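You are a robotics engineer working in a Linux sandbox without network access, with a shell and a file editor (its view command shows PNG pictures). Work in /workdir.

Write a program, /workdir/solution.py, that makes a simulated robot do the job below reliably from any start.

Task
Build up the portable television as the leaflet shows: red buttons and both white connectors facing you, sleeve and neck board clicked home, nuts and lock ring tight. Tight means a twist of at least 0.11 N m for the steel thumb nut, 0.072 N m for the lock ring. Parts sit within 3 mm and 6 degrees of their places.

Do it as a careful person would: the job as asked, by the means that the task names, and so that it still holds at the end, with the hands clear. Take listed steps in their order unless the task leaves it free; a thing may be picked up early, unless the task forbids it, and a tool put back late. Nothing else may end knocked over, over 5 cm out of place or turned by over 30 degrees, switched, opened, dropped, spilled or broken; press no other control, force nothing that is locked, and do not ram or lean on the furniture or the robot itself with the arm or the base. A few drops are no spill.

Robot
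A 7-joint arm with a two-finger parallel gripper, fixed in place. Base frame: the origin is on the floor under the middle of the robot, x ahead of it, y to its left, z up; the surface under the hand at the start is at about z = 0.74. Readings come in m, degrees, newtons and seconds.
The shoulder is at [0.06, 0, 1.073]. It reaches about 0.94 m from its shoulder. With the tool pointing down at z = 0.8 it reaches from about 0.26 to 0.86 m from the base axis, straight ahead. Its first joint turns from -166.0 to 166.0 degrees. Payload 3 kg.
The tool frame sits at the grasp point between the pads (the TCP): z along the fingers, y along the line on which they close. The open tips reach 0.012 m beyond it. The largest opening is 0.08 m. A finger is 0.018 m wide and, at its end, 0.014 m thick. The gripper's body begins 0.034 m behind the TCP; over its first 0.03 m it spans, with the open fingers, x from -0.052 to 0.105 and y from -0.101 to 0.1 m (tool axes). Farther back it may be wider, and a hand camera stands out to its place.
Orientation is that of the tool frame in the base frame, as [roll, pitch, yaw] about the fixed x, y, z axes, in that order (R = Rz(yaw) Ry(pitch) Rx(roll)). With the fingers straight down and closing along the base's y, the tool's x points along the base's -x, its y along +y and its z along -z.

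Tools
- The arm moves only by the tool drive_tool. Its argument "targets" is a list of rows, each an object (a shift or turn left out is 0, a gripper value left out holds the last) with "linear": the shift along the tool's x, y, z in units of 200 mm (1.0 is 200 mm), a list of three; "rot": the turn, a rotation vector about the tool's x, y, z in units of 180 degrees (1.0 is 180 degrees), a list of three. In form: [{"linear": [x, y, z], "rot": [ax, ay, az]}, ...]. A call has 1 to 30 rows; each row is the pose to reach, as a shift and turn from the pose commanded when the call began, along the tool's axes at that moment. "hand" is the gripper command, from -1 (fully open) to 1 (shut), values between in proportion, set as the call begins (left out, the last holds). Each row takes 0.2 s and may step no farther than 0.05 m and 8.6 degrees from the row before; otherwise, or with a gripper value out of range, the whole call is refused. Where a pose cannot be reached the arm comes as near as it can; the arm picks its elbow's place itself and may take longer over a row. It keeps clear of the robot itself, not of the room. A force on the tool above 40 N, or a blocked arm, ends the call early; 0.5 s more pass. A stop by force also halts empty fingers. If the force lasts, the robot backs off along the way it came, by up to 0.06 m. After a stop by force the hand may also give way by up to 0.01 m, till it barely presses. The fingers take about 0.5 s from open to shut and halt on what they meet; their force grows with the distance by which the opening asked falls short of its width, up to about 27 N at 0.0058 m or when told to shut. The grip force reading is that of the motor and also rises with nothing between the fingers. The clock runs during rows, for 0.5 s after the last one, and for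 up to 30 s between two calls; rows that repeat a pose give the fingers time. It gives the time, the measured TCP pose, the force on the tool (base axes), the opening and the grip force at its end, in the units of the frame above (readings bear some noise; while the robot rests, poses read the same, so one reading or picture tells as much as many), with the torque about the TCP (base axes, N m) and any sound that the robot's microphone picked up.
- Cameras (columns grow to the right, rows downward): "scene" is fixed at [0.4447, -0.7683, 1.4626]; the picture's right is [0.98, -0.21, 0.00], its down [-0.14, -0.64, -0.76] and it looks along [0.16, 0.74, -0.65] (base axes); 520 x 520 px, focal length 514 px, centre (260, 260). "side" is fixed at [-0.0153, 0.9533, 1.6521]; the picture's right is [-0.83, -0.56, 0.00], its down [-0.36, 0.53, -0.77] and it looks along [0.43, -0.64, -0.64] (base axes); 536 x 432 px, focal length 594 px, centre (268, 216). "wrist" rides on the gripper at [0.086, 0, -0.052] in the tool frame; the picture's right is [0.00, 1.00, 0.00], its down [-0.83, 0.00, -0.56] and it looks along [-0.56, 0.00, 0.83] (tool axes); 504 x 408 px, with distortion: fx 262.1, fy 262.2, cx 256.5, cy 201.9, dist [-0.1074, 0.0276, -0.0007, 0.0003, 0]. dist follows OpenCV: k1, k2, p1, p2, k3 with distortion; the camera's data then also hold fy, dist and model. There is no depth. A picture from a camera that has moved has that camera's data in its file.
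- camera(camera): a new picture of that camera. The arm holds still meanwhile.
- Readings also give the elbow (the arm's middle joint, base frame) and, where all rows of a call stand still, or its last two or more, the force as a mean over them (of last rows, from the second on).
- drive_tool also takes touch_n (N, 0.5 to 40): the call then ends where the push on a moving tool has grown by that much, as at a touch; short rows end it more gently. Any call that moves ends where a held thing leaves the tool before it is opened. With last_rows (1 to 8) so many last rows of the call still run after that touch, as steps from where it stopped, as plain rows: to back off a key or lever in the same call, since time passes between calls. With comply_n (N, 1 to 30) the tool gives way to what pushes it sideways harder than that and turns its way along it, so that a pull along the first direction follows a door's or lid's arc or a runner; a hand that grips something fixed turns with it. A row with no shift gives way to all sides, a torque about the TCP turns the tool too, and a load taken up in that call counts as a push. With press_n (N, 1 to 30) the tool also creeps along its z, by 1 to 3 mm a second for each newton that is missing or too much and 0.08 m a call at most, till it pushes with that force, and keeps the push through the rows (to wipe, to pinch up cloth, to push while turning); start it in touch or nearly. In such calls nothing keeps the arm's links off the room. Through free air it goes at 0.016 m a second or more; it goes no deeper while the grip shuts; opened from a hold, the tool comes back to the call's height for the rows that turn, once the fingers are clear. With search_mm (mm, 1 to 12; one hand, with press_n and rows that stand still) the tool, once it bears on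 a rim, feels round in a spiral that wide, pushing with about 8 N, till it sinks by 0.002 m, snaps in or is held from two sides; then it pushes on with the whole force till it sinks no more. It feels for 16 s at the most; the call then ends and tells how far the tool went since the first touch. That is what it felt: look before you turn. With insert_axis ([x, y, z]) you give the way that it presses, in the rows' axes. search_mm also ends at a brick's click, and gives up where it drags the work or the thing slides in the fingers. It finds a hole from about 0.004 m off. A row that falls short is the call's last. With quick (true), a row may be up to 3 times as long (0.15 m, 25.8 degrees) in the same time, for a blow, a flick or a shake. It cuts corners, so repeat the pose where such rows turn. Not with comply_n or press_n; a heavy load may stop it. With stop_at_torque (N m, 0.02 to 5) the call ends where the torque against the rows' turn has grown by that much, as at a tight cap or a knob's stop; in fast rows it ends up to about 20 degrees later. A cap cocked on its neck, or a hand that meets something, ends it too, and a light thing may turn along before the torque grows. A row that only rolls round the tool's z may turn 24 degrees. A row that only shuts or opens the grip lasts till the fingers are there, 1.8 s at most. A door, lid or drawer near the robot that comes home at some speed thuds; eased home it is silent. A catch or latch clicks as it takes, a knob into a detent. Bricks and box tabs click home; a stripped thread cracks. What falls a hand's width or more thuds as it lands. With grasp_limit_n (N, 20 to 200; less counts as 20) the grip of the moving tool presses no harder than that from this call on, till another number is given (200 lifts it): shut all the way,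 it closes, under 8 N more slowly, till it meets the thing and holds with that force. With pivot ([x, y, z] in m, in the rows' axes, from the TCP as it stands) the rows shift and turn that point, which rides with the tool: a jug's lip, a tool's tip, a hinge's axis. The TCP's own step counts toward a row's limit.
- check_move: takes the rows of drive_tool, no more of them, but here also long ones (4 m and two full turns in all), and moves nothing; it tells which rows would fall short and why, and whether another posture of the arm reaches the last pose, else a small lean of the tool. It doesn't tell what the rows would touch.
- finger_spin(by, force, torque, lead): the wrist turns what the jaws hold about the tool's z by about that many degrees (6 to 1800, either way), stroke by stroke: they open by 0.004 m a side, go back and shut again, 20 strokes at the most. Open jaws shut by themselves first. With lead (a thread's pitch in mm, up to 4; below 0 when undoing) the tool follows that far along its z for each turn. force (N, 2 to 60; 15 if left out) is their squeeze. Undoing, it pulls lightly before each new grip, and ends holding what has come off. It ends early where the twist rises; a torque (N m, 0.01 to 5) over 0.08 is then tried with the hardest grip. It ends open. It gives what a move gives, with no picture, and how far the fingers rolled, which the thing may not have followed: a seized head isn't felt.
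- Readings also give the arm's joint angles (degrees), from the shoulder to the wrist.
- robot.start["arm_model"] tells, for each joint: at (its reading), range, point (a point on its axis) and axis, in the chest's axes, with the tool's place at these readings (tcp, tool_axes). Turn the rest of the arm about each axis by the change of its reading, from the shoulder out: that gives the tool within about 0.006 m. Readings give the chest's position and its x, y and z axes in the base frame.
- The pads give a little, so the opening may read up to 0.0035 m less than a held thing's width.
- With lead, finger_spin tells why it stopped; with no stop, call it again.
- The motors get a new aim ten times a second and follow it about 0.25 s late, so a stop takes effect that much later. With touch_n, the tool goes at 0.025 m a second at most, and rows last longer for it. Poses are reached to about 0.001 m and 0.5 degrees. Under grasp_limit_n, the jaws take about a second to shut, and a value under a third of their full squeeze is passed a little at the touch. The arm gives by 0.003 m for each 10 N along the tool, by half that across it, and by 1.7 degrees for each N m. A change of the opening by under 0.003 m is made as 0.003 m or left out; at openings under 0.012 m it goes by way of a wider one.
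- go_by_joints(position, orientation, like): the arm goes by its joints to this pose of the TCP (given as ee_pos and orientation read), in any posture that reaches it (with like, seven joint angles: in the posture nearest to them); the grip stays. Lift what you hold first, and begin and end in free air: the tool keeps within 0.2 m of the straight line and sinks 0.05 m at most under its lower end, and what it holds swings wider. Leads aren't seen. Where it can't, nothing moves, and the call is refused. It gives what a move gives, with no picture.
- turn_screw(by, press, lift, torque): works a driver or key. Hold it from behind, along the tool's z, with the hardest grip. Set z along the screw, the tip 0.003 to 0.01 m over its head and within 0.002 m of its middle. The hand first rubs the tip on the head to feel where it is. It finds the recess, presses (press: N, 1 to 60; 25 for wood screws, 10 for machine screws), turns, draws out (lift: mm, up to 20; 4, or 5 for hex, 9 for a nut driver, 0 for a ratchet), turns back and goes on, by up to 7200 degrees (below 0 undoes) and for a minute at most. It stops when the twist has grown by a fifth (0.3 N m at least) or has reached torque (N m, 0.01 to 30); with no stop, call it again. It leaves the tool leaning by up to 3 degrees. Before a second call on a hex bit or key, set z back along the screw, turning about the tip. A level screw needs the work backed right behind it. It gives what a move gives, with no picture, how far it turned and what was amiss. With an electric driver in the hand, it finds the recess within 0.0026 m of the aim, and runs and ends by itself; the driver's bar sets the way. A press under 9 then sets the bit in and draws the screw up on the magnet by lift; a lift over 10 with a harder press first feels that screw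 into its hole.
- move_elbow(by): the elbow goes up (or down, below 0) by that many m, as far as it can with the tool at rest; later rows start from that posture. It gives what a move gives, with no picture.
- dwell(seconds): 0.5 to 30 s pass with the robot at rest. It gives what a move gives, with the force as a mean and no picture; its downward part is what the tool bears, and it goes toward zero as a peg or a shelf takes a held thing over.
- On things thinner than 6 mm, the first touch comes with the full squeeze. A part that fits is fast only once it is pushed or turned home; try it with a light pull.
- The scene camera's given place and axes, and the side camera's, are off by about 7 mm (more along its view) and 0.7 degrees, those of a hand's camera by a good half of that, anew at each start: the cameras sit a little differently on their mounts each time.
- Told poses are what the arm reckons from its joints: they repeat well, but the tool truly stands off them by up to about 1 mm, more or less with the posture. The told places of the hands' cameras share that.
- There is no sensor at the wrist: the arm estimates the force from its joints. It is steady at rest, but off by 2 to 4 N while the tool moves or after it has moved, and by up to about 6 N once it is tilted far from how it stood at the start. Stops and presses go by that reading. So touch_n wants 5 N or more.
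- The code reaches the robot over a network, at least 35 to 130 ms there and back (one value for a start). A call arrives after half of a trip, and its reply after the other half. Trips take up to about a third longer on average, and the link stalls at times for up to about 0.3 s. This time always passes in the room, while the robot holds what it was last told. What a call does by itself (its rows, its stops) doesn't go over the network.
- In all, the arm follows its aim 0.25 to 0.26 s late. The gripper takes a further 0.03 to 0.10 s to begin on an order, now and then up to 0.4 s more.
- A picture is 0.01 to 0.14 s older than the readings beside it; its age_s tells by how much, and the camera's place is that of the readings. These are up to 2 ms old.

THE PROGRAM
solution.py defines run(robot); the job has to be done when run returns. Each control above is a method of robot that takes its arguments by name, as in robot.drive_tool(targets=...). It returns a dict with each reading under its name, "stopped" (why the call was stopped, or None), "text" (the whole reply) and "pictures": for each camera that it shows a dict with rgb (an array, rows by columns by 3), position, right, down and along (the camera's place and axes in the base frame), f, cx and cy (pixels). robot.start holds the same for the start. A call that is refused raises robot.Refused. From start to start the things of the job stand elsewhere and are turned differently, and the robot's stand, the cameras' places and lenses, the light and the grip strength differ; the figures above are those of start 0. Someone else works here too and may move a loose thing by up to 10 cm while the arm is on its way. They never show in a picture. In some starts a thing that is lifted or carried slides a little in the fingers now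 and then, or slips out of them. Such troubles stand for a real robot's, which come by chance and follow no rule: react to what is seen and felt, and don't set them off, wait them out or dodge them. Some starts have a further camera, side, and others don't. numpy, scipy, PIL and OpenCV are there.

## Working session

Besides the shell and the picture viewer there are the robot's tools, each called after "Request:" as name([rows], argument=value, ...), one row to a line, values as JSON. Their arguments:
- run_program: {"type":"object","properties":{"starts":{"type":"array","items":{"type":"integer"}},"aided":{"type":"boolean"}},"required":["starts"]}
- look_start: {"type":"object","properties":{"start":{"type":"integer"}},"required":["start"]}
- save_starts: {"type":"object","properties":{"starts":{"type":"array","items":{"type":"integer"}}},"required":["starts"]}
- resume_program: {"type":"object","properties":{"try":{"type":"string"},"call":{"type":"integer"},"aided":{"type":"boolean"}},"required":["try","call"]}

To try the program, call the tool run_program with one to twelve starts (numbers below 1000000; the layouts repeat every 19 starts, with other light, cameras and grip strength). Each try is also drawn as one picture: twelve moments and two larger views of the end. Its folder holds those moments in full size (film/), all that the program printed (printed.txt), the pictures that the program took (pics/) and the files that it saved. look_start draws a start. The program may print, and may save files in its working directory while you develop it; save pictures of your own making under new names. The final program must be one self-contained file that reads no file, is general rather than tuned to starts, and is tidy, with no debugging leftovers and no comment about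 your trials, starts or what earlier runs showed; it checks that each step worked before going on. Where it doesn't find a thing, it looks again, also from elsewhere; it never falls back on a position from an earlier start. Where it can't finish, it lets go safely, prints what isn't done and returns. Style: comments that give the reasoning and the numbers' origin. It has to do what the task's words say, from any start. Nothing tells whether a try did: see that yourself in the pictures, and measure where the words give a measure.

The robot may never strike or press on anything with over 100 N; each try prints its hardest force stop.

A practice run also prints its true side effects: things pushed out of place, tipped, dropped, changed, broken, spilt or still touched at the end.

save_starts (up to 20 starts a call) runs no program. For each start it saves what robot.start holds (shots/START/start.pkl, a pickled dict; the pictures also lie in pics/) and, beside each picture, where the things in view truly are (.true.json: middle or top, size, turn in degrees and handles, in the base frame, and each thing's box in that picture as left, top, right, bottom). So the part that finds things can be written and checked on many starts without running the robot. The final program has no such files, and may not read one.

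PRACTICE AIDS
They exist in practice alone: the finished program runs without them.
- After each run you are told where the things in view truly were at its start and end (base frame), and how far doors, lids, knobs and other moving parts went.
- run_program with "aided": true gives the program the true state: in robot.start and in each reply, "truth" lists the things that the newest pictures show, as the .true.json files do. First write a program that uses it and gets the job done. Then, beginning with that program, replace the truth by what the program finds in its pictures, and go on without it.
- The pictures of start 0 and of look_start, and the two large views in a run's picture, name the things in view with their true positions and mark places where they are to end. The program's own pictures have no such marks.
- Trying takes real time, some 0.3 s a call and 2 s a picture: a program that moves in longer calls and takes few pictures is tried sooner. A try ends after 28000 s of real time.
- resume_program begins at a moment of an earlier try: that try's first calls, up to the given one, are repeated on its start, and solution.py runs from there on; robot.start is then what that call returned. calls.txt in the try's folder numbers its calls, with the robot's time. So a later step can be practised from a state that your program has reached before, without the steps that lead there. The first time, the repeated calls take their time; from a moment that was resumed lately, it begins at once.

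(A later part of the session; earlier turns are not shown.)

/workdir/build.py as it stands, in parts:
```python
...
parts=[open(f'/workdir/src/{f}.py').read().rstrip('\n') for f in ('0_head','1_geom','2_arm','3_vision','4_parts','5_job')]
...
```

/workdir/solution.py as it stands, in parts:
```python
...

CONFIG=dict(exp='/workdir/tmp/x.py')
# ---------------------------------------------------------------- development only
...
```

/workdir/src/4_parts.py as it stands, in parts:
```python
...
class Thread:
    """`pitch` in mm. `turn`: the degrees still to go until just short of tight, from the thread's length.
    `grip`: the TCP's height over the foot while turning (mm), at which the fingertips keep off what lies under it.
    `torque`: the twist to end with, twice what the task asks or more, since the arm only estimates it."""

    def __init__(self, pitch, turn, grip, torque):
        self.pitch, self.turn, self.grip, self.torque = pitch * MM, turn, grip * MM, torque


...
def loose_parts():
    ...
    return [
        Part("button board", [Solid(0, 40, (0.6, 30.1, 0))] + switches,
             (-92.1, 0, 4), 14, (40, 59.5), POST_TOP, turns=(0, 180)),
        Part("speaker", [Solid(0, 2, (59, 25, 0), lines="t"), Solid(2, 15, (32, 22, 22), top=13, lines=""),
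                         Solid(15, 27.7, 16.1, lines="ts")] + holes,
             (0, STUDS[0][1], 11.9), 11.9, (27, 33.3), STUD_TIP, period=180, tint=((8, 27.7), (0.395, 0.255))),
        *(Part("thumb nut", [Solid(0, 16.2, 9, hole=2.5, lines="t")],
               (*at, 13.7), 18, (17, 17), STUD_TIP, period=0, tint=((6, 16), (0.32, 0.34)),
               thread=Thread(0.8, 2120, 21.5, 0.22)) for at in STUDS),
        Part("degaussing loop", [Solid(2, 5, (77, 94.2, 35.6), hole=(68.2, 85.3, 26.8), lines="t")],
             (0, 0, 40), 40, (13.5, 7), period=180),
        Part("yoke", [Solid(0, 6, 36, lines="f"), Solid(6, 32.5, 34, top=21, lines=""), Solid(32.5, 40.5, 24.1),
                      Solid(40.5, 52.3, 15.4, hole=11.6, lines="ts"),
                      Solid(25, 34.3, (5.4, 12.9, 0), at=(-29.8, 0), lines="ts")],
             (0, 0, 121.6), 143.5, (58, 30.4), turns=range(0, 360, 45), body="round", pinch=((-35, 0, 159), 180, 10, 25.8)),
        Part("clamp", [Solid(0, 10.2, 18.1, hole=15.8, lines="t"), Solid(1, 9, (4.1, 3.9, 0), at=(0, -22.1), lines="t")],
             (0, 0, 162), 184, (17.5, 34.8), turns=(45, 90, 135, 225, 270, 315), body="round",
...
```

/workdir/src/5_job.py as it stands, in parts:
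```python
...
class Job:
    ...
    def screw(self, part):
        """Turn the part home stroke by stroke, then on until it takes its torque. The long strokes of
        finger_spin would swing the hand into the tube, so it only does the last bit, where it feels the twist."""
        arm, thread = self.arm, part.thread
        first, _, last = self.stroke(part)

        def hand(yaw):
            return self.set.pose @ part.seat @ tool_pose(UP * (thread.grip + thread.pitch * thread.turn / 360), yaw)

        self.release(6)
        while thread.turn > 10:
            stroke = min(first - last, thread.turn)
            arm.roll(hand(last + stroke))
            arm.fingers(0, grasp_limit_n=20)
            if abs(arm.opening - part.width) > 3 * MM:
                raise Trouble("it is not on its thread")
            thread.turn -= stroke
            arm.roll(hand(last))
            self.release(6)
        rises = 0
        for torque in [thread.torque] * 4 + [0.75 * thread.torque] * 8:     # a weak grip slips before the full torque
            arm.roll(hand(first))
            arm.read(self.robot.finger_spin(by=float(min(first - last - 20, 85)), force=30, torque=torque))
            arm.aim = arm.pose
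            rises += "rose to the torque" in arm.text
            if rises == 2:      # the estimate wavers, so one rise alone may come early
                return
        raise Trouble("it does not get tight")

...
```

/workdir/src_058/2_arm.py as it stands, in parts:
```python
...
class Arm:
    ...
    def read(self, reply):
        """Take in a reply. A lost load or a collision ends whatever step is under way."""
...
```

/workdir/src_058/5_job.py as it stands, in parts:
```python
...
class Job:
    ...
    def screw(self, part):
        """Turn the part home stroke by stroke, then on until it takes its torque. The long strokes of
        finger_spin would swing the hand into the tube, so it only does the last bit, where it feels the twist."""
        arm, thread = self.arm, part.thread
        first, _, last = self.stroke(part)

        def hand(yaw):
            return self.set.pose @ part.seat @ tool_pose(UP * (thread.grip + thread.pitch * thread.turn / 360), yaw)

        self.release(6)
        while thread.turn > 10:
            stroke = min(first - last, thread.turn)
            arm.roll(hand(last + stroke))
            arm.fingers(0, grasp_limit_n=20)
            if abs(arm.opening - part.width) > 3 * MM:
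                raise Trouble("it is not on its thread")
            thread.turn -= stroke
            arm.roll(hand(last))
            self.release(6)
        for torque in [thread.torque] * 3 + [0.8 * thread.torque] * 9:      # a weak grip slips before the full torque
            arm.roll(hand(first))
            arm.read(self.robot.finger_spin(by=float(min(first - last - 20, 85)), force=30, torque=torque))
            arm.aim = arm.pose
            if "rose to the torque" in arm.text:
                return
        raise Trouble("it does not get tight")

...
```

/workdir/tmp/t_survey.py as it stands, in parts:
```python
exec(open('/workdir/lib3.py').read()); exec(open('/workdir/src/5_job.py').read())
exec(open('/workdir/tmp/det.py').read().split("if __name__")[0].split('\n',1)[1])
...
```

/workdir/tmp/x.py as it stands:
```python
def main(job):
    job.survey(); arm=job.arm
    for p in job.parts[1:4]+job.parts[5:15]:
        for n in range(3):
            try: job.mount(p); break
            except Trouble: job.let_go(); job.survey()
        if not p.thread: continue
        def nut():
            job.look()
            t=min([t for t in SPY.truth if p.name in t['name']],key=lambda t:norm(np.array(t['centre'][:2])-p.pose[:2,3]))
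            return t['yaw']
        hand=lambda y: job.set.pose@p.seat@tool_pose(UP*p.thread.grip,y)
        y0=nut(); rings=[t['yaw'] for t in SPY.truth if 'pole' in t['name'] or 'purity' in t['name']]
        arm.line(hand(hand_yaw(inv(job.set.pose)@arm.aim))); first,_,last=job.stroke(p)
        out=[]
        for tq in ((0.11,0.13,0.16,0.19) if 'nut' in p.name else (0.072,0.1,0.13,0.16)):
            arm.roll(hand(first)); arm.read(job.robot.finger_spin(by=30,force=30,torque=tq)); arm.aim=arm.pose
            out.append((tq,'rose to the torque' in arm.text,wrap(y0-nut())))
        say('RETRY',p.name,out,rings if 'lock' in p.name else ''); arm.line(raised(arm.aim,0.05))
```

```bash
cd /workdir && python3 - <<'E'
p='src/5_job.py'; s=open(p).read()
s=s.replace("[thread.torque] * 4 + [0.75 * thread.torque] * 8:     #","[thread.torque] * 3 + [0.8 * thread.torque] * 9:      #"); open(p,'w').write(s)
p='src/4_parts.py'; s=open(p).read()
s=s.replace("Thread(0.8, 2120, 21.5, 0.22)","Thread(0.8, 2120, 21.5, 0.19)")
s=s.replace("`torque`: the twist to end with, twice what the task asks or more, since the arm only estimates it.","`torque`: the twist to end with, well over what the task asks, since the arm's estimate is off by up to 0.05 N m.")
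open(p,'w').write(s)
p='tmp/x.py'; s=open(p).read()
s=s.replace("job.parts[1:4]+job.parts[5:15]","job.parts[1:4]").replace("(0.11,0.13,0.16,0.19)","(0.11,0.13,0.16)"); open(p,'w').write(s)
E
python3 build.py "exp='/workdir/tmp/x.py'"; cat src/1_geom.py
```

```text
import contextlib
import functools
import itertools

import cv2
import numpy as np
from scipy.spatial.transform import Rotation

MM = 0.001
TABLE = 0.74        # the task's height of the bench
UP = np.array([0.0, 0.0, 1.0])
PAIR = (-1, 1)


class Trouble(Exception):
    """A step did not work."""


# ---------------------------------------------------------------- poses

def pose(at=(0, 0, 0), yaw=0.0, tilt=0.0):
    """4 x 4 pose whose z leans by `tilt` towards the heading `yaw` (degrees)."""
    T = np.eye(4)
    T[:3, :3] = Rotation.from_euler("ZY", [yaw, tilt], degrees=True).as_matrix()
    T[:3, 3] = at
    return T


def tool_pose(at, yaw, tilt=0.0):
    """Fingers down; the hand leans towards `yaw`, its camera is on the opposite, upper side."""
    return pose(at, yaw, tilt) @ np.diag([-1.0, 1, -1, 1])


def moved(T, by):
    T = T.copy()
    T[:3, 3] += by
    return T


def raised(T, by):
    return moved(T, UP * by)


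def inv(T):
    return np.linalg.inv(T)


def apply(T, points):
    """Points carried by a pose, or by each of a stack of poses."""
    return points @ np.swapaxes(T[..., :3, :3], -1, -2) + (T[..., None, :3, 3] if T.ndim > 2 else T[:3, 3])


def twist(x):
    """Pose from a shift (mm) and a rotation vector (degrees)."""
    T = np.eye(4)
    T[:3, :3] = cv2.Rodrigues(np.radians(x[3:6]))[0]
    T[:3, 3] = np.asarray(x[:3]) * MM
    return T


def untwist(T):
    return np.r_[T[:3, 3] / MM, Rotation.from_matrix(T[:3, :3]).as_rotvec(degrees=True)]


def yaw_of(T):
    return np.degrees(np.arctan2(T[1, 0] - T[0, 1], T[0, 0] + T[1, 1]))


def tilt_of(T):
    return np.degrees(np.arccos(np.clip(T[2, 2], -1, 1)))


def wrap(angle, period=360):
    return (angle + period / 2) % period - period / 2


def heading(yaw):
    return np.array([np.cos(np.radians(yaw)), np.sin(np.radians(yaw)), 0.0])


def norm(v):
    return np.linalg.norm(v, axis=-1)


def dot(a, b):
    return (a * b).sum(-1, keepdims=True)


# ---------------------------------------------------------------- shapes

class Solid:
    """An upright body from z0 to z1, all in mm. Its outline is a circle (one radius) or a rounded
    rectangle (half length, half width, corner radius); `top` tapers it, `hole` pierces it.
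    `lines` names what shows as a sharp line in pictures: t(op rim), b(ottom rim), s(ides), or of a
    rounded top rim only the f(ar part), which stands against the background."""

    def __init__(self, z0, z1, size, top=None, hole=None, at=(0, 0), yaw=0, lines="tbs"):
        three = np.ones(3) * MM
        self.z0, self.z1, self.lines = z0 * MM, z1 * MM, lines
        self.low = three * size
        self.high = self.low if top is None else three * top
        self.hole = None if hole is None else three * hole
        self.frame = pose((at[0] * MM, at[1] * MM, 0), yaw)
        self.back = inv(self.frame)
        self.steep = np.cos(np.arctan2(np.abs(self.high - self.low)[:2].max(), self.z1 - self.z0))
        self.radius = max(norm(size[:2] - size[2]) + size[2] for size in (self.low, self.high))
        self.rims = {key: [self.outline(s, z) for s in (size, self.hole) if s is not None]
                     for key, size, z in (("b", self.low, self.z0), ("t", self.high, self.z1))}

    @staticmethod
    def flat_distance(p, size):
        corner = size[..., 2]
        u = np.abs(p[..., :2]) - size[..., :2] + corner[..., None]
        return norm(np.maximum(u, 0)) + np.minimum(u.max(-1), 0) - corner

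    def outline(self, size, z):
        """Points round an outline at the height z, each with the outline's direction (n x 2 x 3)."""
        a, b, corner = size
        pieces = np.cumsum([0] + [np.pi / 2 * corner, 2 * (a - corner), np.pi / 2 * corner, 2 * (b - corner)] * 2)
        count = 2 * int(2 * np.sqrt(pieces[-1] / MM))
        s = (np.arange(count) + 0.5) / count * pieces[-1]
        phi = np.interp(s, pieces, np.pi / 2 * np.array([0, 1, 1, 2, 2, 3, 3, 4, 4]))
        normals = np.c_[np.cos(phi), np.sin(phi), 0 * phi]
        x = np.interp(s, pieces, (a - corner) * np.array([1, 1, -1, -1, -1, -1, 1, 1, 1]))
        y = np.interp(s, pieces, (b - corner) * np.array([1, 1, 1, 1, -1, -1, -1, -1, 1]))
        points = apply(self.frame, np.c_[x, y, z + 0 * x] + corner * normals)
        return np.stack([points, np.cross(UP, normals) @ self.frame[:3, :3].T], 1)

    def edges(self, eye):
        """Its lines as seen from `eye`: the rims, and the sides where the view grazes them."""
        found = [rim for key in "tb" if key in self.lines for rim in self.rims[key]]
        if "f" in self.lines:
            rim = self.rims["t"][0]
            found.append(rim[np.cross(rim[:, 1], eye - rim[:, 0])[:, 2] > 0])
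        if "s" in self.lines:
            phi = np.radians(np.arange(1, 360, 2))
            n = np.c_[np.cos(phi), np.sin(phi), 0 * phi]
            low, high = (np.sign(n) * (size - size[2]) + n * size[2] + UP * z
                         for size, z in ((self.low, self.z0), (self.high, self.z1)))
            facing = dot(np.cross(np.cross(UP, n), high - low), apply(self.back, eye) - low)[:, 0] > 0
            count = int(1.5 * np.sqrt((self.z1 - self.z0) / MM))
            for k in np.flatnonzero(facing != np.roll(facing, 1)):
                a, b = apply(self.frame, np.array([low[k], high[k]]))
                points = np.linspace(a, b, count + 2)[1:-1]
                found.append(np.stack([points, 0 * points + (b - a) / norm(b - a)], 1))
        return found

    def hides(self, points, eye):
        """Which points it hides from `eye`. Lines on its own skin count as seen."""
        p = apply(self.back, points)
        ray = apply(self.back, eye) - p
        first, last = np.clip(np.sort((np.array([self.z0, self.z1]) - p[:, 2:]) / ray[:, 2:]), 0, 1).T
        nearest = np.clip(-dot(p[:, :2], ray[:, :2])[:, 0] / norm(ray[:, :2]) ** 2, first, last)
        hidden = ((last - first) * norm(ray) > 0.1 * MM) & (norm(p[:, :2] + nearest[:, None] * ray[:, :2]) < self.radius)
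        if hidden.any():
            s = p[hidden, None] + np.c_[np.linspace(first, last, 5).T, nearest][hidden, :, None] * ray[hidden, None]
            size = self.low + (s[..., 2:] - self.z0) / (self.z1 - self.z0) * (self.high - self.low)
            inside = self.flat_distance(s, size).min(1) < -0.05 * MM
            hidden[hidden] = inside if self.hole is None else inside & (self.flat_distance(s, self.hole).max(1) > 0.05 * MM)
        return hidden

    def distance(self, points):
        """Signed distance of points (in the frame of the thing) from the surface."""
        p = apply(self.back, points)
        share = np.clip((p[..., 2:] - self.z0) / (self.z1 - self.z0), 0, 1)
        side = self.flat_distance(p, self.low + share * (self.high - self.low)) * self.steep
        if self.hole is not None:
            side = np.maximum(side, -self.flat_distance(p, self.hole))
        end = np.maximum(self.z0 - p[..., 2], p[..., 2] - self.z1)
        return np.hypot(np.maximum(side, 0), np.maximum(end, 0)) + np.minimum(np.maximum(side, end), 0)


class Thing:
    """Solids at a pose (None until it is found). Its origin is the middle of its foot.
    `period`: the turn after which it looks the same, 0 if it is round.
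    `tint`: a radius and height on its top (mm), and the shares of red and blue in the colour there."""

    def __init__(self, name, solids, at=None, period=360, tint=None):
        self.name, self.solids, self.pose, self.period, self.tint = name, solids, at, period, tint
        self.skin = np.concatenate([rims[0][::3, 0] for s in solids for rims in s.rims.values()])
        self.reach = max(norm(s.frame[:2, 3]) + s.radius for s in solids)
        self.height = max(s.z1 for s in solids)

    def edges(self, eye):
        return np.concatenate([e for s in self.solids for e in s.edges(apply(inv(self.pose), eye))])

    def hides(self, points, eye):
        back = inv(self.pose)
        return np.any([s.hides(apply(back, points), apply(back, eye)) for s in self.solids], axis=0)

    def distance(self, points, far=np.inf):
        """Distance of base-frame points; those clearly beyond `far` are given that value."""
        p = apply(inv(self.pose), points)
        near = (norm(p[..., :2]) < self.reach + far) & (p[..., 2] < self.height + far)
        out = np.broadcast_to(far, near.shape).astype(float)
        if near.any():
            out[near] = np.min([s.distance(p[near]) for s in self.solids], axis=0)
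        return out
```

```bash
cd /workdir && cat src/3_vision.py
```

```text
# ---------------------------------------------------------------- seeing

def hand_shape(opening):
    """What the hand hides in its own pictures: the fingers, 1 mm larger all round, and the body."""
    half = opening / MM / 2
    return [Solid(-60, -33, (22, 100, 0))] + [
        Solid(z0, z1, (10.5, thick, 0), at=(0, side * (half + out)))
        for side in (-1, 1) for z0, z1, thick, out in ((-10, 13, 8.5, 7), (-21, -10, 11, 12), (-34, -21, 11, 18))]


class View:
    """A picture of the hand camera, with the gradients that edge finding needs."""

    def __init__(self, picture, tool, opening):
        self.rgb = cv2.GaussianBlur(np.asarray(picture["rgb"], np.float32), (0, 0), 0.6)
        u, _, v = np.linalg.svd(np.array([picture[k] for k in ("right", "down", "along")]).T)
        self.told = pose(picture["position"])
        self.told[:3, :3] = u @ v
        self.focal = np.array([picture["f"], picture.get("fy", picture["f"])])
        self.centre = np.array([picture["cx"], picture["cy"]])
        self.distortion = picture.get("dist", [0] * 5)
        self.hand = Thing("hand", hand_shape(opening), tool)
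        self.gx, self.gy = gradients(self.rgb)
        self.grain = 2 * np.median(norm(self.gx))       # gradients well above this are edges
        self.bearings = bearings(self.gx, self.gy, self.grain)

    def pixels(self, p):
        """Where points of the camera's frame lie in the picture; far outside if they are off its field."""
        k1, k2, p1, p2, k3 = self.distortion
        x, y = np.moveaxis(np.clip(p[..., :2] / np.maximum(p[..., 2:], 0.01), -1.6, 1.6), -1, 0)
        r2 = x * x + y * y
        g = 1 + r2 * (k1 + r2 * (k2 + r2 * k3)) + 2 * (p1 * y + p2 * x)
        return np.stack([x * g + p2 * r2, y * g + p1 * r2], -1) * self.focal + self.centre

    def shows(self, pixels):
        return ((pixels > 3) & (pixels < np.array(self.rgb.shape[1::-1]) - 4)).all(-1)


def gradients(rgb):
    return [cv2.Scharr(rgb, -1, dx, 1 - dx, scale=1 / 32) for dx in (1, 0)]


def bearings(gx, gy, grain):
    """For each pixel the doubled direction across its edge, of length 1 at clear edges and 0 in flat
    places. It does not depend on contrast or its sign, which mirrors and the light keep changing."""
    xx, yy, xy = (cv2.GaussianBlur(cv2.transform(a * b, np.ones((1, 3))), (0, 0), 1) for a, b in ((gx, gx), (gy, gy), (gx, gy)))
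    return np.stack([xx - yy, 2 * xy], -1) / (xx + yy + np.float32(grain) ** 2)[..., None]


def doubled(n):
    return np.stack([n[..., 0] ** 2 - n[..., 1] ** 2, 2 * n[..., 0] * n[..., 1]], -1)


def sample(image, pixels, how=cv2.INTER_LINEAR):
    return cv2.remap(image, pixels.astype(np.float32), None, how)


class Eye:
    """Finds things by laying their lines over the edges in the hand camera's pictures."""

    def __init__(self, things):
        self.things = things
        self.mount = None       # the camera's true pose in the tool frame
        self.told_mount = None
        self.shift = None       # by which all told camera places differ from the told tool poses
        self.white = np.ones(3)     # the colour that paper has in this light

    def settle(self, views):
        """Learn how told camera places and tool poses belong together. From then on a picture's tool pose
        is taken from its camera place, since that is read at the moment of the picture."""
        tools, told = np.array([v.hand.pose for v in views]), np.array([v.told for v in views])
        level = np.broadcast_to(np.eye(3)[:, :2], (len(views), 3, 2))
        x = np.linalg.lstsq(np.concatenate([tools[:, :3, :3], level], 2).reshape(-1, 5),
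                            (told - tools)[:, :3, 3].ravel(), rcond=None)[0]
        self.told_mount, self.shift = pose(x[:3]), np.r_[x[3:], 0]
        self.told_mount[:3, :3] = Rotation.from_matrix((inv(tools) @ told)[:, :3, :3]).mean().as_matrix()
        self.mount = self.told_mount
        for view in views:
            self.place(view)

    def place(self, view):
        view.hand.pose = moved(view.told, -self.shift) @ inv(self.told_mount)

    def camera(self, view):
        return view.hand.pose @ self.mount

    def seen(self, view, points, *also, skip=None):
        """Which base-frame points are in the picture, and hidden by no known thing."""
        camera = self.camera(view)
        clear = view.shows(view.pixels(apply(inv(camera), points)))
        for thing in {view.hand, *also, *self.things} - {skip}:
            if thing.pose is not None and clear.any():
                clear[clear] = ~thing.hides(points[clear], camera[:3, 3])
        return clear

    def lines(self, thing, view):
        """The thing's visible line points (in its own frame), their pixels, the unit normals in the
        picture, and the pixels per mm there."""
        camera = self.camera(view)
        edges = thing.edges(camera[:3, 3])
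        points, ways = edges[self.seen(view, apply(thing.pose, edges[:, 0]), thing)].swapaxes(0, 1)
        T = inv(camera) @ thing.pose
        pixels = view.pixels(apply(T, points))
        along = view.pixels(apply(T, points + ways * 0.1 * MM)) - pixels
        normals = along[:, ::-1] * [1, -1] / norm(along)[:, None]
        return points, pixels, normals, view.focal[0] * MM / apply(T, points)[:, 2]

    def match(self, thing, view, span):
        """For each visible line point the edge within `span` pixels across it: the points, their
        pixels and normals, the offsets of the edges, and how far each is to be trusted."""
        points, pixels, normals, _ = self.lines(thing, view)
        if not len(points):
            return points, pixels, normals, points[:, 0], points[:, 0]
        steps = np.arange(-span - 0.5, span + 0.6, 0.5)
        across = pixels[:, None] + steps[:, None] * normals[:, None]
        gx, gy = (sample(g, across, cv2.INTER_CUBIC) for g in (view.gx, view.gy))
        g = norm(gx * normals[:, None, :1] + gy * normals[:, None, 1:])
        clear = dot(sample(view.bearings, across), doubled(normals)[:, None])[:, 1:-1, 0].clip(0) ** 2
        left, mid, right = g[:, :-2], g[:, 1:-1], g[:, 2:]
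        clear *= (mid > left) & (mid >= right)
        best = np.arange(len(g)), np.argmax(clear * np.sqrt(mid) * np.exp(-2 * (steps[1:-1] / span) ** 2), 1)
        peak = (right - left)[best] / np.maximum((2 * mid - left - right)[best], 1e-6) / 4
        return points, pixels, normals, steps[1:-1][best[1]] + peak.clip(-0.3, 0.3), clear[best]

    def fit(self, thing, views, leeway, spans, mount=(0,) * 6, about=None, start=(0,) * 6):
        """Move the thing, and the camera on its mount, until lines and edges agree (Gauss-Newton with
        Cauchy weights). `leeway` and `mount` say how far each may be off along and about its own axes
        (mm, degrees), or those of `about`. Gives the share of its lines that lie on edges."""
        leeway = np.r_[leeway, mount].astype(float)
        free = np.flatnonzero(leeway)
        about = thing.pose if about is None else about
        last, x, hits = (inv(about) @ thing.pose, self.mount), np.r_[start, np.zeros(6)], np.zeros(0)

        def placed(x):
            return about @ twist(x[:6]) @ last[0], last[1] @ twist(x[6:])

        thing.pose, _ = placed(x)
        for span in spans:
            rows = []
            for view in views:
                points, pixels, normals, offsets, trust = self.match(thing, view, span)
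                slopes = [dot(view.pixels(apply(inv(view.hand.pose @ m) @ p, points)) - pixels, normals) * 100
                          for p, m in (placed(x + 0.01 * unit) for unit in np.eye(12)[free])]
                rows.append(np.column_stack([offsets, trust, *slopes]))
            rows = np.concatenate(rows)
            offsets, trust, J, step = rows[:, 0], rows[:, 1], rows[:, 2:], np.zeros(len(free))
            for _ in range(8):
                weights = trust / (1 + ((offsets - J @ step) / (0.3 * span)) ** 2)
                step = np.linalg.solve(J.T * weights @ J + np.diag(leeway[free] ** -2),
                                       J.T * weights @ offsets - x[free] / leeway[free] ** 2)
            x[free] += step
            thing.pose, self.mount = placed(x)
            hits = trust * np.exp(-(offsets - J @ step) ** 2)
        return hits.sum() / (len(hits) + 5)

    def track(self, thing, view, leeway, starts, about=None):
        """Fit the thing from where it was and from poses that are off that by `starts` (mm, degrees), since
        a fit from a few mm away may settle on the wrong rim. Keeps the best, with a small bonus for
        where it was, and gives how sure it is."""
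        last, fits = thing.pose, []
        for start in [(0,) * 6, *starts]:
            thing.pose = last
            sure = self.fit(thing, [view], leeway, (5, 3, 2, 1.5), about=about, start=start)
            fits.append((sure + 0.03 * (not fits), thing.pose))
        sure, thing.pose = max(fits, key=lambda fit: fit[0])
        return sure

    def aim(self, thing, view):
        """Turn a thing that is round but for its last solid, its mark. That has too few lines to be sought by
        them; but its top has the hue of the thing's own top, and what lies on both sides of it has not."""
        body, mark = Thing("body", thing.solids[:-1], thing.pose), thing.solids[-1]
        rim, turns = mark.rims["t"][0][:, 0] + UP * 0.3 * MM, np.arange(0, 360, 2)
        top = np.concatenate([rim.mean(0) + (rim - rim.mean(0)) * share for share in (0.45, 0.85)])
        points = apply(np.array([thing.pose @ pose(yaw=turn) for turn in turns]), top)

        def hue(points):
            rgb = np.log(sample(view.rgb, view.pixels(apply(inv(self.camera(view)), points))) + 8)
            return rgb - rgb.mean(-1, keepdims=True)

        own = np.median(hue(apply(thing.pose, body.solids[-1].rims["t"][0][None, :, 0] * (0.93, 0.93, 1)))[0], 0)
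        clear = self.seen(view, points.reshape(-1, 3), body, skip=thing).reshape(points.shape[:2])
        alike = (clear / (1 + (norm(hue(points) - own) / 0.1) ** 2)).mean(1)
        width = int(np.degrees(2 * mark.low[1] / norm(mark.frame[:2, 3])) / 2)
        beside = np.maximum(np.roll(alike, width), np.roll(alike, -width))
        thing.pose = thing.pose @ pose(yaw=turns[np.argmax(alike - beside)])

    def spin(self, thing, view):
        """Turn a thing whose heading is roughly known, and shows only in its tabs, lug or connector, to where
        their lines lie on edges. It stays as it is unless one heading is clearly the best."""
        last, turns, hits = thing.pose, np.arange(-36, 37, 2), []
        marks = Thing("marks", [s for s in thing.solids if s.frame[:2, 3].any()])
        for turn in turns:
            thing.pose = marks.pose = last @ pose(yaw=turn)
            *_, offsets, trust = self.match(marks, view, 2)
            hits.append(trust @ np.exp(-offsets ** 2))
        best = turns[np.argmax(hits)]
        clear = 0.65 * max(hits) > np.array(hits)[np.abs(turns - best) > 12].max() + 0.5
        thing.pose = last @ pose(yaw=best * clear)

    def plan(self, views, frame, half, cell, skip):
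        """The pictures' edges as they would lie in the xy plane of `frame`, in a grid of cells. Edges
        that truly lie in that plane add up over the pictures; the others smear out."""
        x, y = np.meshgrid(*(np.arange(-n, n + 1) * cell for n in half))
        grid = apply(frame, np.stack([x, y, 0 * x], -1)).astype(np.float32)
        coarse = cv2.resize(grid, None, fx=0.2, fy=0.2)
        total, weight = np.zeros(x.shape + (2,), np.float32), np.full(x.shape, 0.2, np.float32)
        for view in views:
            back = inv(self.camera(view)).astype(np.float32)
            sharp = np.minimum(view.focal[0] * cell / norm(apply(back, coarse)), 1)
            clear = self.seen(view, coarse.reshape(-1, 3), skip=skip).reshape(sharp.shape)
            if clear.any():
                share = cv2.resize(np.float32(clear * sharp ** 2), x.shape[::-1])
                flat = sample(view.rgb, view.pixels(apply(back, grid)))
                total += share[..., None] * bearings(*gradients(flat), view.grain)
                weight += share
        return total / weight[..., None]

    def guesses(self, thing, views, frame, half, cell, turns):
        """Poses within `half` (m) of `frame` at which the thing's top rims lie on edges, best first."""
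        rims = [(s.z1, rim) for s in thing.solids if s.lines for rim in s.rims["t"]]
        half, margin = (np.ones(2) * half / cell).astype(int), int(thing.reach / cell) + 1
        scores = np.zeros((len(turns), 2 * half[1] + 1, 2 * half[0] + 1), np.float32)
        for z in {z for z, _ in rims}:
            edges = self.plan(views, frame @ pose(UP * z), half + margin, cell, thing)
            marks = np.concatenate([rim for height, rim in rims if height == z])
            for score, turn in zip(scores, turns):
                points, ways = apply(pose(yaw=turn), marks).swapaxes(0, 1)
                pattern = np.zeros((2 * margin + 1, 2 * margin + 1, 2), np.float32)
                np.add.at(pattern, tuple(np.rint(points[:, 1::-1] / cell + margin).astype(int).T), -doubled(ways))
                score += cv2.matchTemplate(edges, pattern, cv2.TM_CCORR)
        best = scores.max(0)
        rows, columns = np.nonzero(best == cv2.dilate(best, np.ones((margin, margin))))
        order = np.argsort(-best[rows, columns])
        for r, c in zip(rows[order], columns[order]):
            yield frame @ pose(((c - half[0]) * cell, (r - half[1]) * cell, 0), turns[scores[:, r, c].argmax()])

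    def vacant(self, thing, at):
        """Whether the thing could lie at this pose without running into another, or a small one inside another.
        It is lifted a little for that, since its foot would only graze the underside of a board."""
        return all(other.distance(apply(raised(at, 3 * MM), thing.skin), 0.01).min() > -1.5 * MM
                   and (thing.reach > 0.05 or other.reach > 0.05 or norm((at - other.pose)[:3, 3]) > 0.02)
                   for other in self.things if other is not thing and other.pose is not None)

    def find(self, thing, views, frame, half, turns=None, tries=5):
        """Put the thing where it is best seen within `half` (m) of `frame`. Gives how sure that is."""
        turns = turns or range(0, thing.period or 1, 10 if thing.reach < 0.05 else 5)
        guesses = self.guesses(thing, views, frame, half, max(1.5 * MM, thing.reach / 25), turns)
        best, thing.pose = (0, None), None
        for guess in itertools.islice((g for g in guesses if self.vacant(thing, g)), tries):
            thing.pose = guess
            sure = self.fit(thing, views, (3, 3, 0, 0, 0, 10 * bool(thing.period)), (4, 3, 2))
            best = max(best, (sure * self.likeness(thing, views), thing.pose), key=lambda b: b[0])
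        sure, thing.pose = best
        return sure

    def colour(self, thing, points, views):
        """The shares of red, green and blue at points on the thing, as they would be in white light."""
        points, found = apply(thing.pose, points), []
        for view in views:
            pixels = view.pixels(apply(inv(self.camera(view)), points))
            found += list(sample(view.rgb, pixels[None])[0][self.seen(view, points, thing)] / self.white + 0.1)
        return np.median([rgb / rgb.sum() for rgb in found], 0) if found else np.ones(3)

    def likeness(self, thing, views):
        """From 0 to 1, how well the shares of red and blue on the thing's top suit it. Light and camera
        make a colour paler or deeper, and mirrored surroundings shift the shares by a few hundredths."""
        if not thing.tint:
            return 1
        radius, z = thing.tint[0]
        top = np.array([radius * heading(a) + UP * (z + 0.3) for a in range(0, 360, 20)]) * MM
        paler_or_deeper = np.linspace(0.4, 1.5, 12)[:, None] * (np.array(thing.tint[1]) - 1 / 3)
        return 1 / (1 + (norm(self.colour(thing, top, views)[::2] - 1 / 3 - paler_or_deeper).min() / 0.05) ** 4)
```

Request:
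run_program(starts=[22,25,26,28], aided=true)

```text
start 22: the program ran to its end; ended at 478 s after 260 calls; force stops 1, the hardest at 48 N; side effects: pt set is still touched; picture: runs/062_start22/film.png
truly, at the start (base frame, m): oval speaker middle [0.776, 0.258, 0.754], turned 2.0 degrees; button board middle [0.711, -0.17, 0.768], turned -90.0 degrees; degaussing loop middle [0.552, 0.379, 0.744], turned -13.0 degrees; deflection yoke middle [0.887, 0.215, 0.766], turned -38.0 degrees; yoke clamp middle [0.781, -0.04, 0.745], turned -66.0 degrees; purity ring middle [0.635, -0.21, 0.761], turned -90.0 degrees; purity ring middle [0.555, -0.14, 0.761], turned -90.0 degrees; four-pole ring middle [0.555, -0.28, 0.761], turned -90.0 degrees; four-pole ring middle [0.635, -0.14, 0.761], turned -90.0 degrees; six-pole ring middle [0.555, -0.21, 0.761], turned -90.0 degrees; six-pole ring middle [0.635, -0.28, 0.761], turned -90.0 degrees; steel thumb nut middle [0.784, -0.235, 0.748], turned -13.0 degrees; steel thumb nut middle [0.803, 0.161, 0.748], turned 172.0 degrees; magnet sleeve middle [0.629, -0.35, 0.755], turned 52.0 degrees; lock ring middle [0.449, -0.325, 0.745], turned -74.0 degrees; neck board middle [0.792, 0.385, 0.751], turned 80.0 degrees
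truly, at the end (base frame, m): oval speaker middle [0.626, -0.025, 0.766], turned -90.0 degrees; button board middle [0.711, -0.17, 0.768], turned -90.0 degrees; degaussing loop middle [0.552, 0.379, 0.744], turned -13.0 degrees; deflection yoke middle [0.887, 0.215, 0.766], turned -38.0 degrees; yoke clamp middle [0.781, -0.04, 0.745], turned -66.0 degrees; purity ring middle [0.635, -0.21, 0.761], turned -90.0 degrees; purity ring middle [0.555, -0.14, 0.761], turned -90.0 degrees; four-pole ring middle [0.555, -0.28, 0.761], turned -90.0 degrees; four-pole ring middle [0.635, -0.14, 0.761], turned -90.0 degrees; six-pole ring middle [0.555, -0.21, 0.761], turned -90.0 degrees; six-pole ring middle [0.635, -0.28, 0.761], turned -90.0 degrees; steel thumb nut middle [0.784, -0.235, 0.748], turned -13.0 degrees; steel thumb nut middle [0.876, 0.128, 0.749], turned 166.0 degrees; magnet sleeve middle [0.629, -0.35, 0.755], turned 52.0 degrees; lock ring middle [0.449, -0.325, 0.745], turned -74.0 degrees; neck board middle [0.792, 0.385, 0.751], turned 80.0 degrees
e "solution.py", line 355, in read
    raise Trouble("the arm met something")
<run_path>.Trouble: the arm met something

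end 478 s, 75 pictures

start 25: the program ran to its end; ended at 568 s after 337 calls; force stops 0; side effects: none; picture: runs/062_start25/film.png
truly, at the start (base frame, m): oval speaker middle [0.919, 0.053, 0.754], turned -166.0 degrees; button board middle [0.711, -0.37, 0.768], turned -90.0 degrees; degaussing loop middle [0.531, 0.168, 0.744], turned -95.0 degrees; deflection yoke middle [0.747, 0.208, 0.766], turned -166.0 degrees; yoke clamp middle [0.778, -0.287, 0.745], turned -78.0 degrees; purity ring middle [0.635, -0.41, 0.761], turned -90.0 degrees; purity ring middle [0.555, -0.34, 0.761], turned -90.0 degrees; four-pole ring middle [0.555, -0.48, 0.761], turned -90.0 degrees; four-pole ring middle [0.635, -0.34, 0.761], turned -90.0 degrees; six-pole ring middle [0.555, -0.41, 0.761], turned -90.0 degrees; six-pole ring middle [0.635, -0.48, 0.761], turned -90.0 degrees; steel thumb nut middle [0.474, -0.24, 0.748], turned -157.0 degrees; steel thumb nut middle [0.776, -0.142, 0.748], turned -161.0 degrees; magnet sleeve middle [0.788, -0.45, 0.755], turned -110.0 degrees; lock ring middle [0.61, -0.564, 0.745], turned 23.0 degrees; neck board middle [0.824, 0.061, 0.751], turned 180.0 degrees
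truly, at the end (base frame, m): oval speaker middle [0.624, -0.226, 0.766], turned 90.0 degrees; button board middle [0.711, -0.37, 0.768], turned -90.0 degrees; degaussing loop middle [0.531, 0.168, 0.744], turned -95.0 degrees; deflection yoke middle [0.747, 0.208, 0.766], turned -166.0 degrees; yoke clamp middle [0.778, -0.287, 0.745], turned -78.0 degrees; purity ring middle [0.635, -0.41, 0.761], turned -90.0 degrees; purity ring middle [0.555, -0.34, 0.761], turned -90.0 degrees; four-pole ring middle [0.555, -0.48, 0.761], turned -90.0 degrees; four-pole ring middle [0.635, -0.34, 0.761], turned -90.0 degrees; six-pole ring middle [0.555, -0.41, 0.761], turned -90.0 degrees; six-pole ring middle [0.635, -0.48, 0.761], turned -90.0 degrees; steel thumb nut middle [0.674, -0.226, 0.762], turned -81.0 degrees; steel thumb nut middle [0.574, -0.225, 0.762], turned -94.0 degrees; magnet sleeve middle [0.788, -0.45, 0.755], turned -110.0 degrees; lock ring middle [0.61, -0.564, 0.745], turned 23.0 degrees; neck board middle [0.824, 0.061, 0.751], turned 180.0 degrees
end 568 s, 32 pictures

start 26: the program ran to its end; ended at 560 s after 317 calls; force stops 0; side effects: none; picture: runs/062_start26/film.png
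truly, at the start (base frame, m): oval speaker middle [0.764, 0.184, 0.754], turned -84.0 degrees; button board middle [0.711, -0.27, 0.768], turned -90.0 degrees; degaussing loop middle [0.548, 0.351, 0.744], turned 70.0 degrees; deflection yoke middle [0.799, 0.334, 0.766], turned -66.0 degrees; yoke clamp middle [0.709, -0.449, 0.745], turned 168.0 degrees; purity ring middle [0.635, -0.31, 0.761], turned -90.0 degrees; purity ring middle [0.555, -0.24, 0.761], turned -90.0 degrees; four-pole ring middle [0.555, -0.38, 0.761], turned -90.0 degrees; four-pole ring middle [0.635, -0.24, 0.761], turned -90.0 degrees; six-pole ring middle [0.555, -0.31, 0.761], turned -90.0 degrees; six-pole ring middle [0.635, -0.38, 0.761], turned -90.0 degrees; steel thumb nut middle [0.479, -0.222, 0.748], turned -128.0 degrees; steel thumb nut middle [0.418, -0.013, 0.748], turned 149.0 degrees; magnet sleeve middle [0.765, -0.319, 0.755], turned 20.0 degrees; lock ring middle [0.356, -0.273, 0.745], turned 162.0 degrees; neck board middle [0.885, 0.165, 0.751], turned -60.0 degrees
truly, at the end (base frame, m): oval speaker middle [0.625, -0.124, 0.766], turned -90.0 degrees; button board middle [0.711, -0.27, 0.768], turned -90.0 degrees; degaussing loop middle [0.548, 0.351, 0.744], turned 70.0 degrees; deflection yoke middle [0.799, 0.334, 0.766], turned -66.0 degrees; yoke clamp middle [0.709, -0.449, 0.745], turned 168.0 degrees; purity ring middle [0.635, -0.31, 0.761], turned -90.0 degrees; purity ring middle [0.555, -0.24, 0.761], turned -90.0 degrees; four-pole ring middle [0.555, -0.38, 0.761], turned -90.0 degrees; four-pole ring middle [0.635, -0.24, 0.761], turned -90.0 degrees; six-pole ring middle [0.555, -0.31, 0.761], turned -90.0 degrees; six-pole ring middle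 [0.635, -0.38, 0.761], turned -90.0 degrees; steel thumb nut middle [0.675, -0.125, 0.762], turned -53.0 degrees; steel thumb nut middle [0.575, -0.125, 0.762], turned -164.0 degrees; magnet sleeve middle [0.765, -0.319, 0.755], turned 20.0 degrees; lock ring middle [0.356, -0.273, 0.745], turned 162.0 degrees; neck board middle [0.885, 0.165, 0.751], turned -60.0 degrees
end 560 s, 31 pictures

start 28: the program ran to its end; ended at 767 s after 433 calls; force stops 0; side effects: none; picture: runs/062_start28/film.png
truly, at the start (base frame, m): oval speaker middle [0.939, 0.078, 0.754], turned 168.0 degrees; button board middle [0.711, -0.37, 0.768], turned -90.0 degrees; degaussing loop middle [0.577, 0.163, 0.744], turned 79.0 degrees; deflection yoke middle [0.748, 0.255, 0.766], turned -90.0 degrees; yoke clamp middle [0.615, -0.545, 0.745], turned 90.0 degrees; purity ring middle [0.635, -0.41, 0.761], turned -90.0 degrees; purity ring middle [0.555, -0.34, 0.761], turned -90.0 degrees; four-pole ring middle [0.555, -0.48, 0.761], turned -90.0 degrees; four-pole ring middle [0.635, -0.34, 0.761], turned -90.0 degrees; six-pole ring middle [0.555, -0.41, 0.761], turned -90.0 degrees; six-pole ring middle [0.635, -0.48, 0.761], turned -90.0 degrees; steel thumb nut middle [0.766, -0.29, 0.748], turned -111.0 degrees; steel thumb nut middle [0.769, -0.356, 0.748], turned -6.0 degrees; magnet sleeve middle [0.792, -0.429, 0.755], turned -93.0 degrees; lock ring middle [0.752, -0.543, 0.745], turned -83.0 degrees; neck board middle [0.834, 0.032, 0.751], turned 139.0 degrees
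truly, at the end (base frame, m): oval speaker middle [0.988, 0.058, 0.754], turned 169.0 degrees; button board middle [0.711, -0.37, 0.768], turned -90.0 degrees; degaussing loop middle [0.577, 0.163, 0.744], turned 79.0 degrees; deflection yoke middle [0.748, 0.255, 0.766], turned -90.0 degrees; yoke clamp middle [0.615, -0.545, 0.745], turned 90.0 degrees; purity ring middle [0.635, -0.41, 0.761], turned -90.0 degrees; purity ring middle [0.555, -0.34, 0.761], turned -90.0 degrees; four-pole ring middle [0.555, -0.48, 0.761], turned -90.0 degrees; four-pole ring middle [0.635, -0.34, 0.761], turned -90.0 degrees; six-pole ring middle [0.555, -0.41, 0.761], turned -90.0 degrees; six-pole ring middle [0.635, -0.48, 0.761], turned -90.0 degrees; steel thumb nut middle [0.675, -0.225, 0.762], turned -21.0 degrees; steel thumb nut middle [0.575, -0.225, 0.762], turned 100.0 degrees; magnet sleeve middle [0.792, -0.429, 0.755], turned -93.0 degrees; lock ring middle [0.752, -0.543, 0.745], turned -83.0 degrees; neck board middle [0.834, 0.032, 0.751], turned 139.0 degrees
end 767 s, 71 pictures
```

```bash
cd /workdir; grep -h RETRY runs/062*/log.txt; echo; grep -v -E "find (white|blue|brown|lock|sleeve|clamp|neck|degauss)" runs/062_start22/log.txt | cut -c1-190 | tail -75
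```

```text
[206 p25 344s] RETRY thumb nut [(0.11, True, 0.0), (0.13, True, 0.0), (0.16, True, 1.0)] 
[336 p32 567s] RETRY thumb nut [(0.11, True, 0.0), (0.13, True, 0.0), (0.16, False, 1.0)] 
[188 p24 322s] RETRY thumb nut [(0.11, True, 0.0), (0.13, True, 0.0), (0.16, True, 1.0)] 
[316 p31 558s] RETRY thumb nut [(0.11, True, 1.0), (0.13, True, 1.0), (0.16, True, 1.0)] 
[310 p64 572s] RETRY thumb nut [(0.11, True, 0.0), (0.13, True, 0.0), (0.16, True, 0.0)] 
[432 p71 766s] RETRY thumb nut [(0.11, True, -2.0), (0.13, True, -1.0), (0.16, True, -1.0)] 

[30 p10 37s]   fit tray 10 0.58 [-0.3 -2.2  0.   0.   0.   0.1] 
[43 p14 55s]   fit television 14 0.46 [ 0.  -0.1  0.   0.   0.   0. ] 
[43 p14 55s]   find speaker 14 0.50 [776.  257.7 740.   91.7] 
[43 p14 55s]   find yoke 14 0.55 [887.7 215.5 740.   51.9] 
[43 p14 55s]   find thumb nut 14 0.39 [ 784.5 -235.6  740.     0. ] 
[43 p14 55s]   find thumb nut 14 0.38 [803.6 160.6 740.    0. ] 
[43 p14 55s]  > mount speaker
[48 p15 93s]   track speaker 0.77 [ 0.2 -0.   0.   0.   0.  -0.1] true [ 0. -0.  0.] yaw 0 tilt 0
[48 p15 93s]   track speaker 0.77 [ 0.  0.  0.  0.  0. -0.] true [ 0. -0.  0.] yaw 0 tilt 0
[51 p15 97s]   < grip w 33.3 F [0.9 0.4 1.1] yaw 2 tilt 0 foot [150.9 138.1   0. ]
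[54 p15 102s]      * go_by_joints ['stopped: the held thing left the tool'] [772.7 176.3 891.2] [ 0.9 -4.   4.7]
[54 p15 102s]  !! mount it slipped from the fingers
[54 p15 102s]  > let_go
[56 p15 104s]  > survey
[86 p25 140s]   fit television 10 0.44 [ 1. -0.  0.  0.  0. -0.] 
[86 p25 140s]   fit television 10 0.44 [-0.1  0.1  0.   0.   0.  -0. ] 
[99 p29 156s]   fit television 14 0.48 [ 0. -0.  0.  0.  0.  0.] 
[99 p29 156s]   find speaker 14 0.50 [775.  174.9 740.   92.9] 
[99 p29 156s]   find yoke 14 0.57 [887.6 215.6 740.   51.8] 
[99 p29 156s]   find thumb nut 14 0.40 [ 784.3 -235.4  740.     0. ] 
[99 p29 156s]   find thumb nut 14 0.16 [871.1 129.4 740.    0. ] 
[99 p29 156s]  > mount speaker
[104 p30 192s]   track speaker 0.68 [-0.1  0.2  0.   0.   0.   0.1] true [ 0.2 -0.2  0. ] yaw 0 tilt 0
[104 p30 192s]   track speaker 0.68 [ 0.  0.  0.  0.  0. -0.] true [ 0.2 -0.2  0. ] yaw 0 tilt 0
[107 p30 196s]   < grip w 33.3 F [ 0.8 -0.6  1.5] yaw -177 tilt 0 foot [149.8  54.8   0. ]
[115 p31 206s]   fit television 1 0.30 [-0.7 -0.3  0.   0.   0.   0.7] 
[115 p31 206s]   track speaker 0.64 [ 1.1  0.   1.7  0.  -0.   2.3] true [-1.  -0.2  0.7] yaw 0 tilt 1
[117 p31 209s]      * drive_tool ['stopped in row 6: touch'] [625.6 -23.6 781. ] [0.7 0.8 1.6]
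[117 p31 209s]   < lower w 32.9 F [0.7 0.8 1.6] yaw 92 tilt 0 foot [   0.4 -144.9   12.7]
[121 p32 212s]   fit television 1 0.34 [-0.4  0.   0.   0.   0.   0.2] 
[121 p32 212s]   fit speaker 1 0.69 [ 0.5  0.2  0.7 -0.  -0.  -0.2] true [0.9 1.2 0.1] yaw -0 tilt 0
[121 p32 212s]  > mount thumb nut
[121 p32 212s]  !! mount the hand cannot get at it
[121 p32 212s]  > let_go
[123 p32 219s]  > survey
[154 p42 258s]   fit television 10 0.47 [ 1.1 -0.2  0.   0.   0.   0. ] 
[154 p42 258s]   fit television 10 0.47 [-0.  -0.2  0.   0.   0.  -0. ] 
[167 p46 274s]   fit television 14 0.50 [-0.   0.1  0.   0.   0.   0. ] 
[167 p46 274s]   find yoke 14 0.53 [887.7 215.5 740.   51.8] 
[167 p46 274s]   find thumb nut 14 0.40 [ 784.4 -235.6  740.     0. ] 
[167 p46 274s]   find thumb nut 14 0.18 [871.  128.9 740.    0. ] 
[167 p46 274s]  > mount thumb nut
[167 p46 274s]  !! mount the hand cannot get at it
[167 p46 274s]  > let_go
[169 p46 306s]  > survey
[199 p56 343s]   fit television 10 0.47 [ 1.  -0.1  0.   0.   0.   0. ] 
[199 p56 343s]   fit television 10 0.47 [-0.1  0.1  0.   0.   0.  -0. ] 
[212 p60 360s]   fit television 14 0.50 [0.1 0.  0.  0.  0.  0. ] 
[212 p60 360s]   find yoke 14 0.53 [887.6 215.5 740.   51.8] 
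[212 p60 360s]   find thumb nut 14 0.40 [ 784.5 -235.5  740.     0. ] 
[212 p60 360s]   find thumb nut 14 0.16 [870.9 129.  740.    0. ] 
[212 p60 360s]  > mount thumb nut
[212 p60 360s]  !! mount the hand cannot get at it
[212 p60 360s]  > let_go
[214 p60 392s]  > survey
[244 p70 430s]   fit television 10 0.47 [ 1.1 -0.1  0.   0.   0.   0. ] 
[244 p70 430s]   fit television 10 0.47 [-0.  -0.1  0.   0.   0.  -0. ] 
[257 p74 445s]   fit television 14 0.50 [-0.1  0.1  0.   0.   0.  -0. ] 
[257 p74 445s]   find yoke 14 0.54 [887.6 215.6 740.   51.8] 
[257 p74 445s]   find thumb nut 14 0.40 [ 784.5 -235.3  740.     0. ] 
[257 p74 445s]   find thumb nut 14 0.17 [870.7 129.2 740.    0. ] 
[260 p75 478s]      * drive_tool ['stopped in row 3: the force on the tool passed its limit at 48 N '] [618.9  95.5 973.6] [-0.5  2.7  3.4]
Traceback (most recent call last):
  File "solution.py", line 1618, in run
    try: (globals().get('main') or (lambda j: j.build()))(job)
         ~~~~~~~~~~~~~~~~~~~~~~~~~~~~~~~~~~~~~~~~~~~~~~~~^^^^^
  File "<string>", line 14, in main
  File "solution.py", line 416, in line
    self.read(self.robot.drive_tool(
    ~~~~~~~~~^^^^^^^^^^^^^^^^^^^^^^^
  File "solution.py", line 355, in read
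    raise Trouble("the arm met something")
<run_path>.Trouble: the arm met something
```

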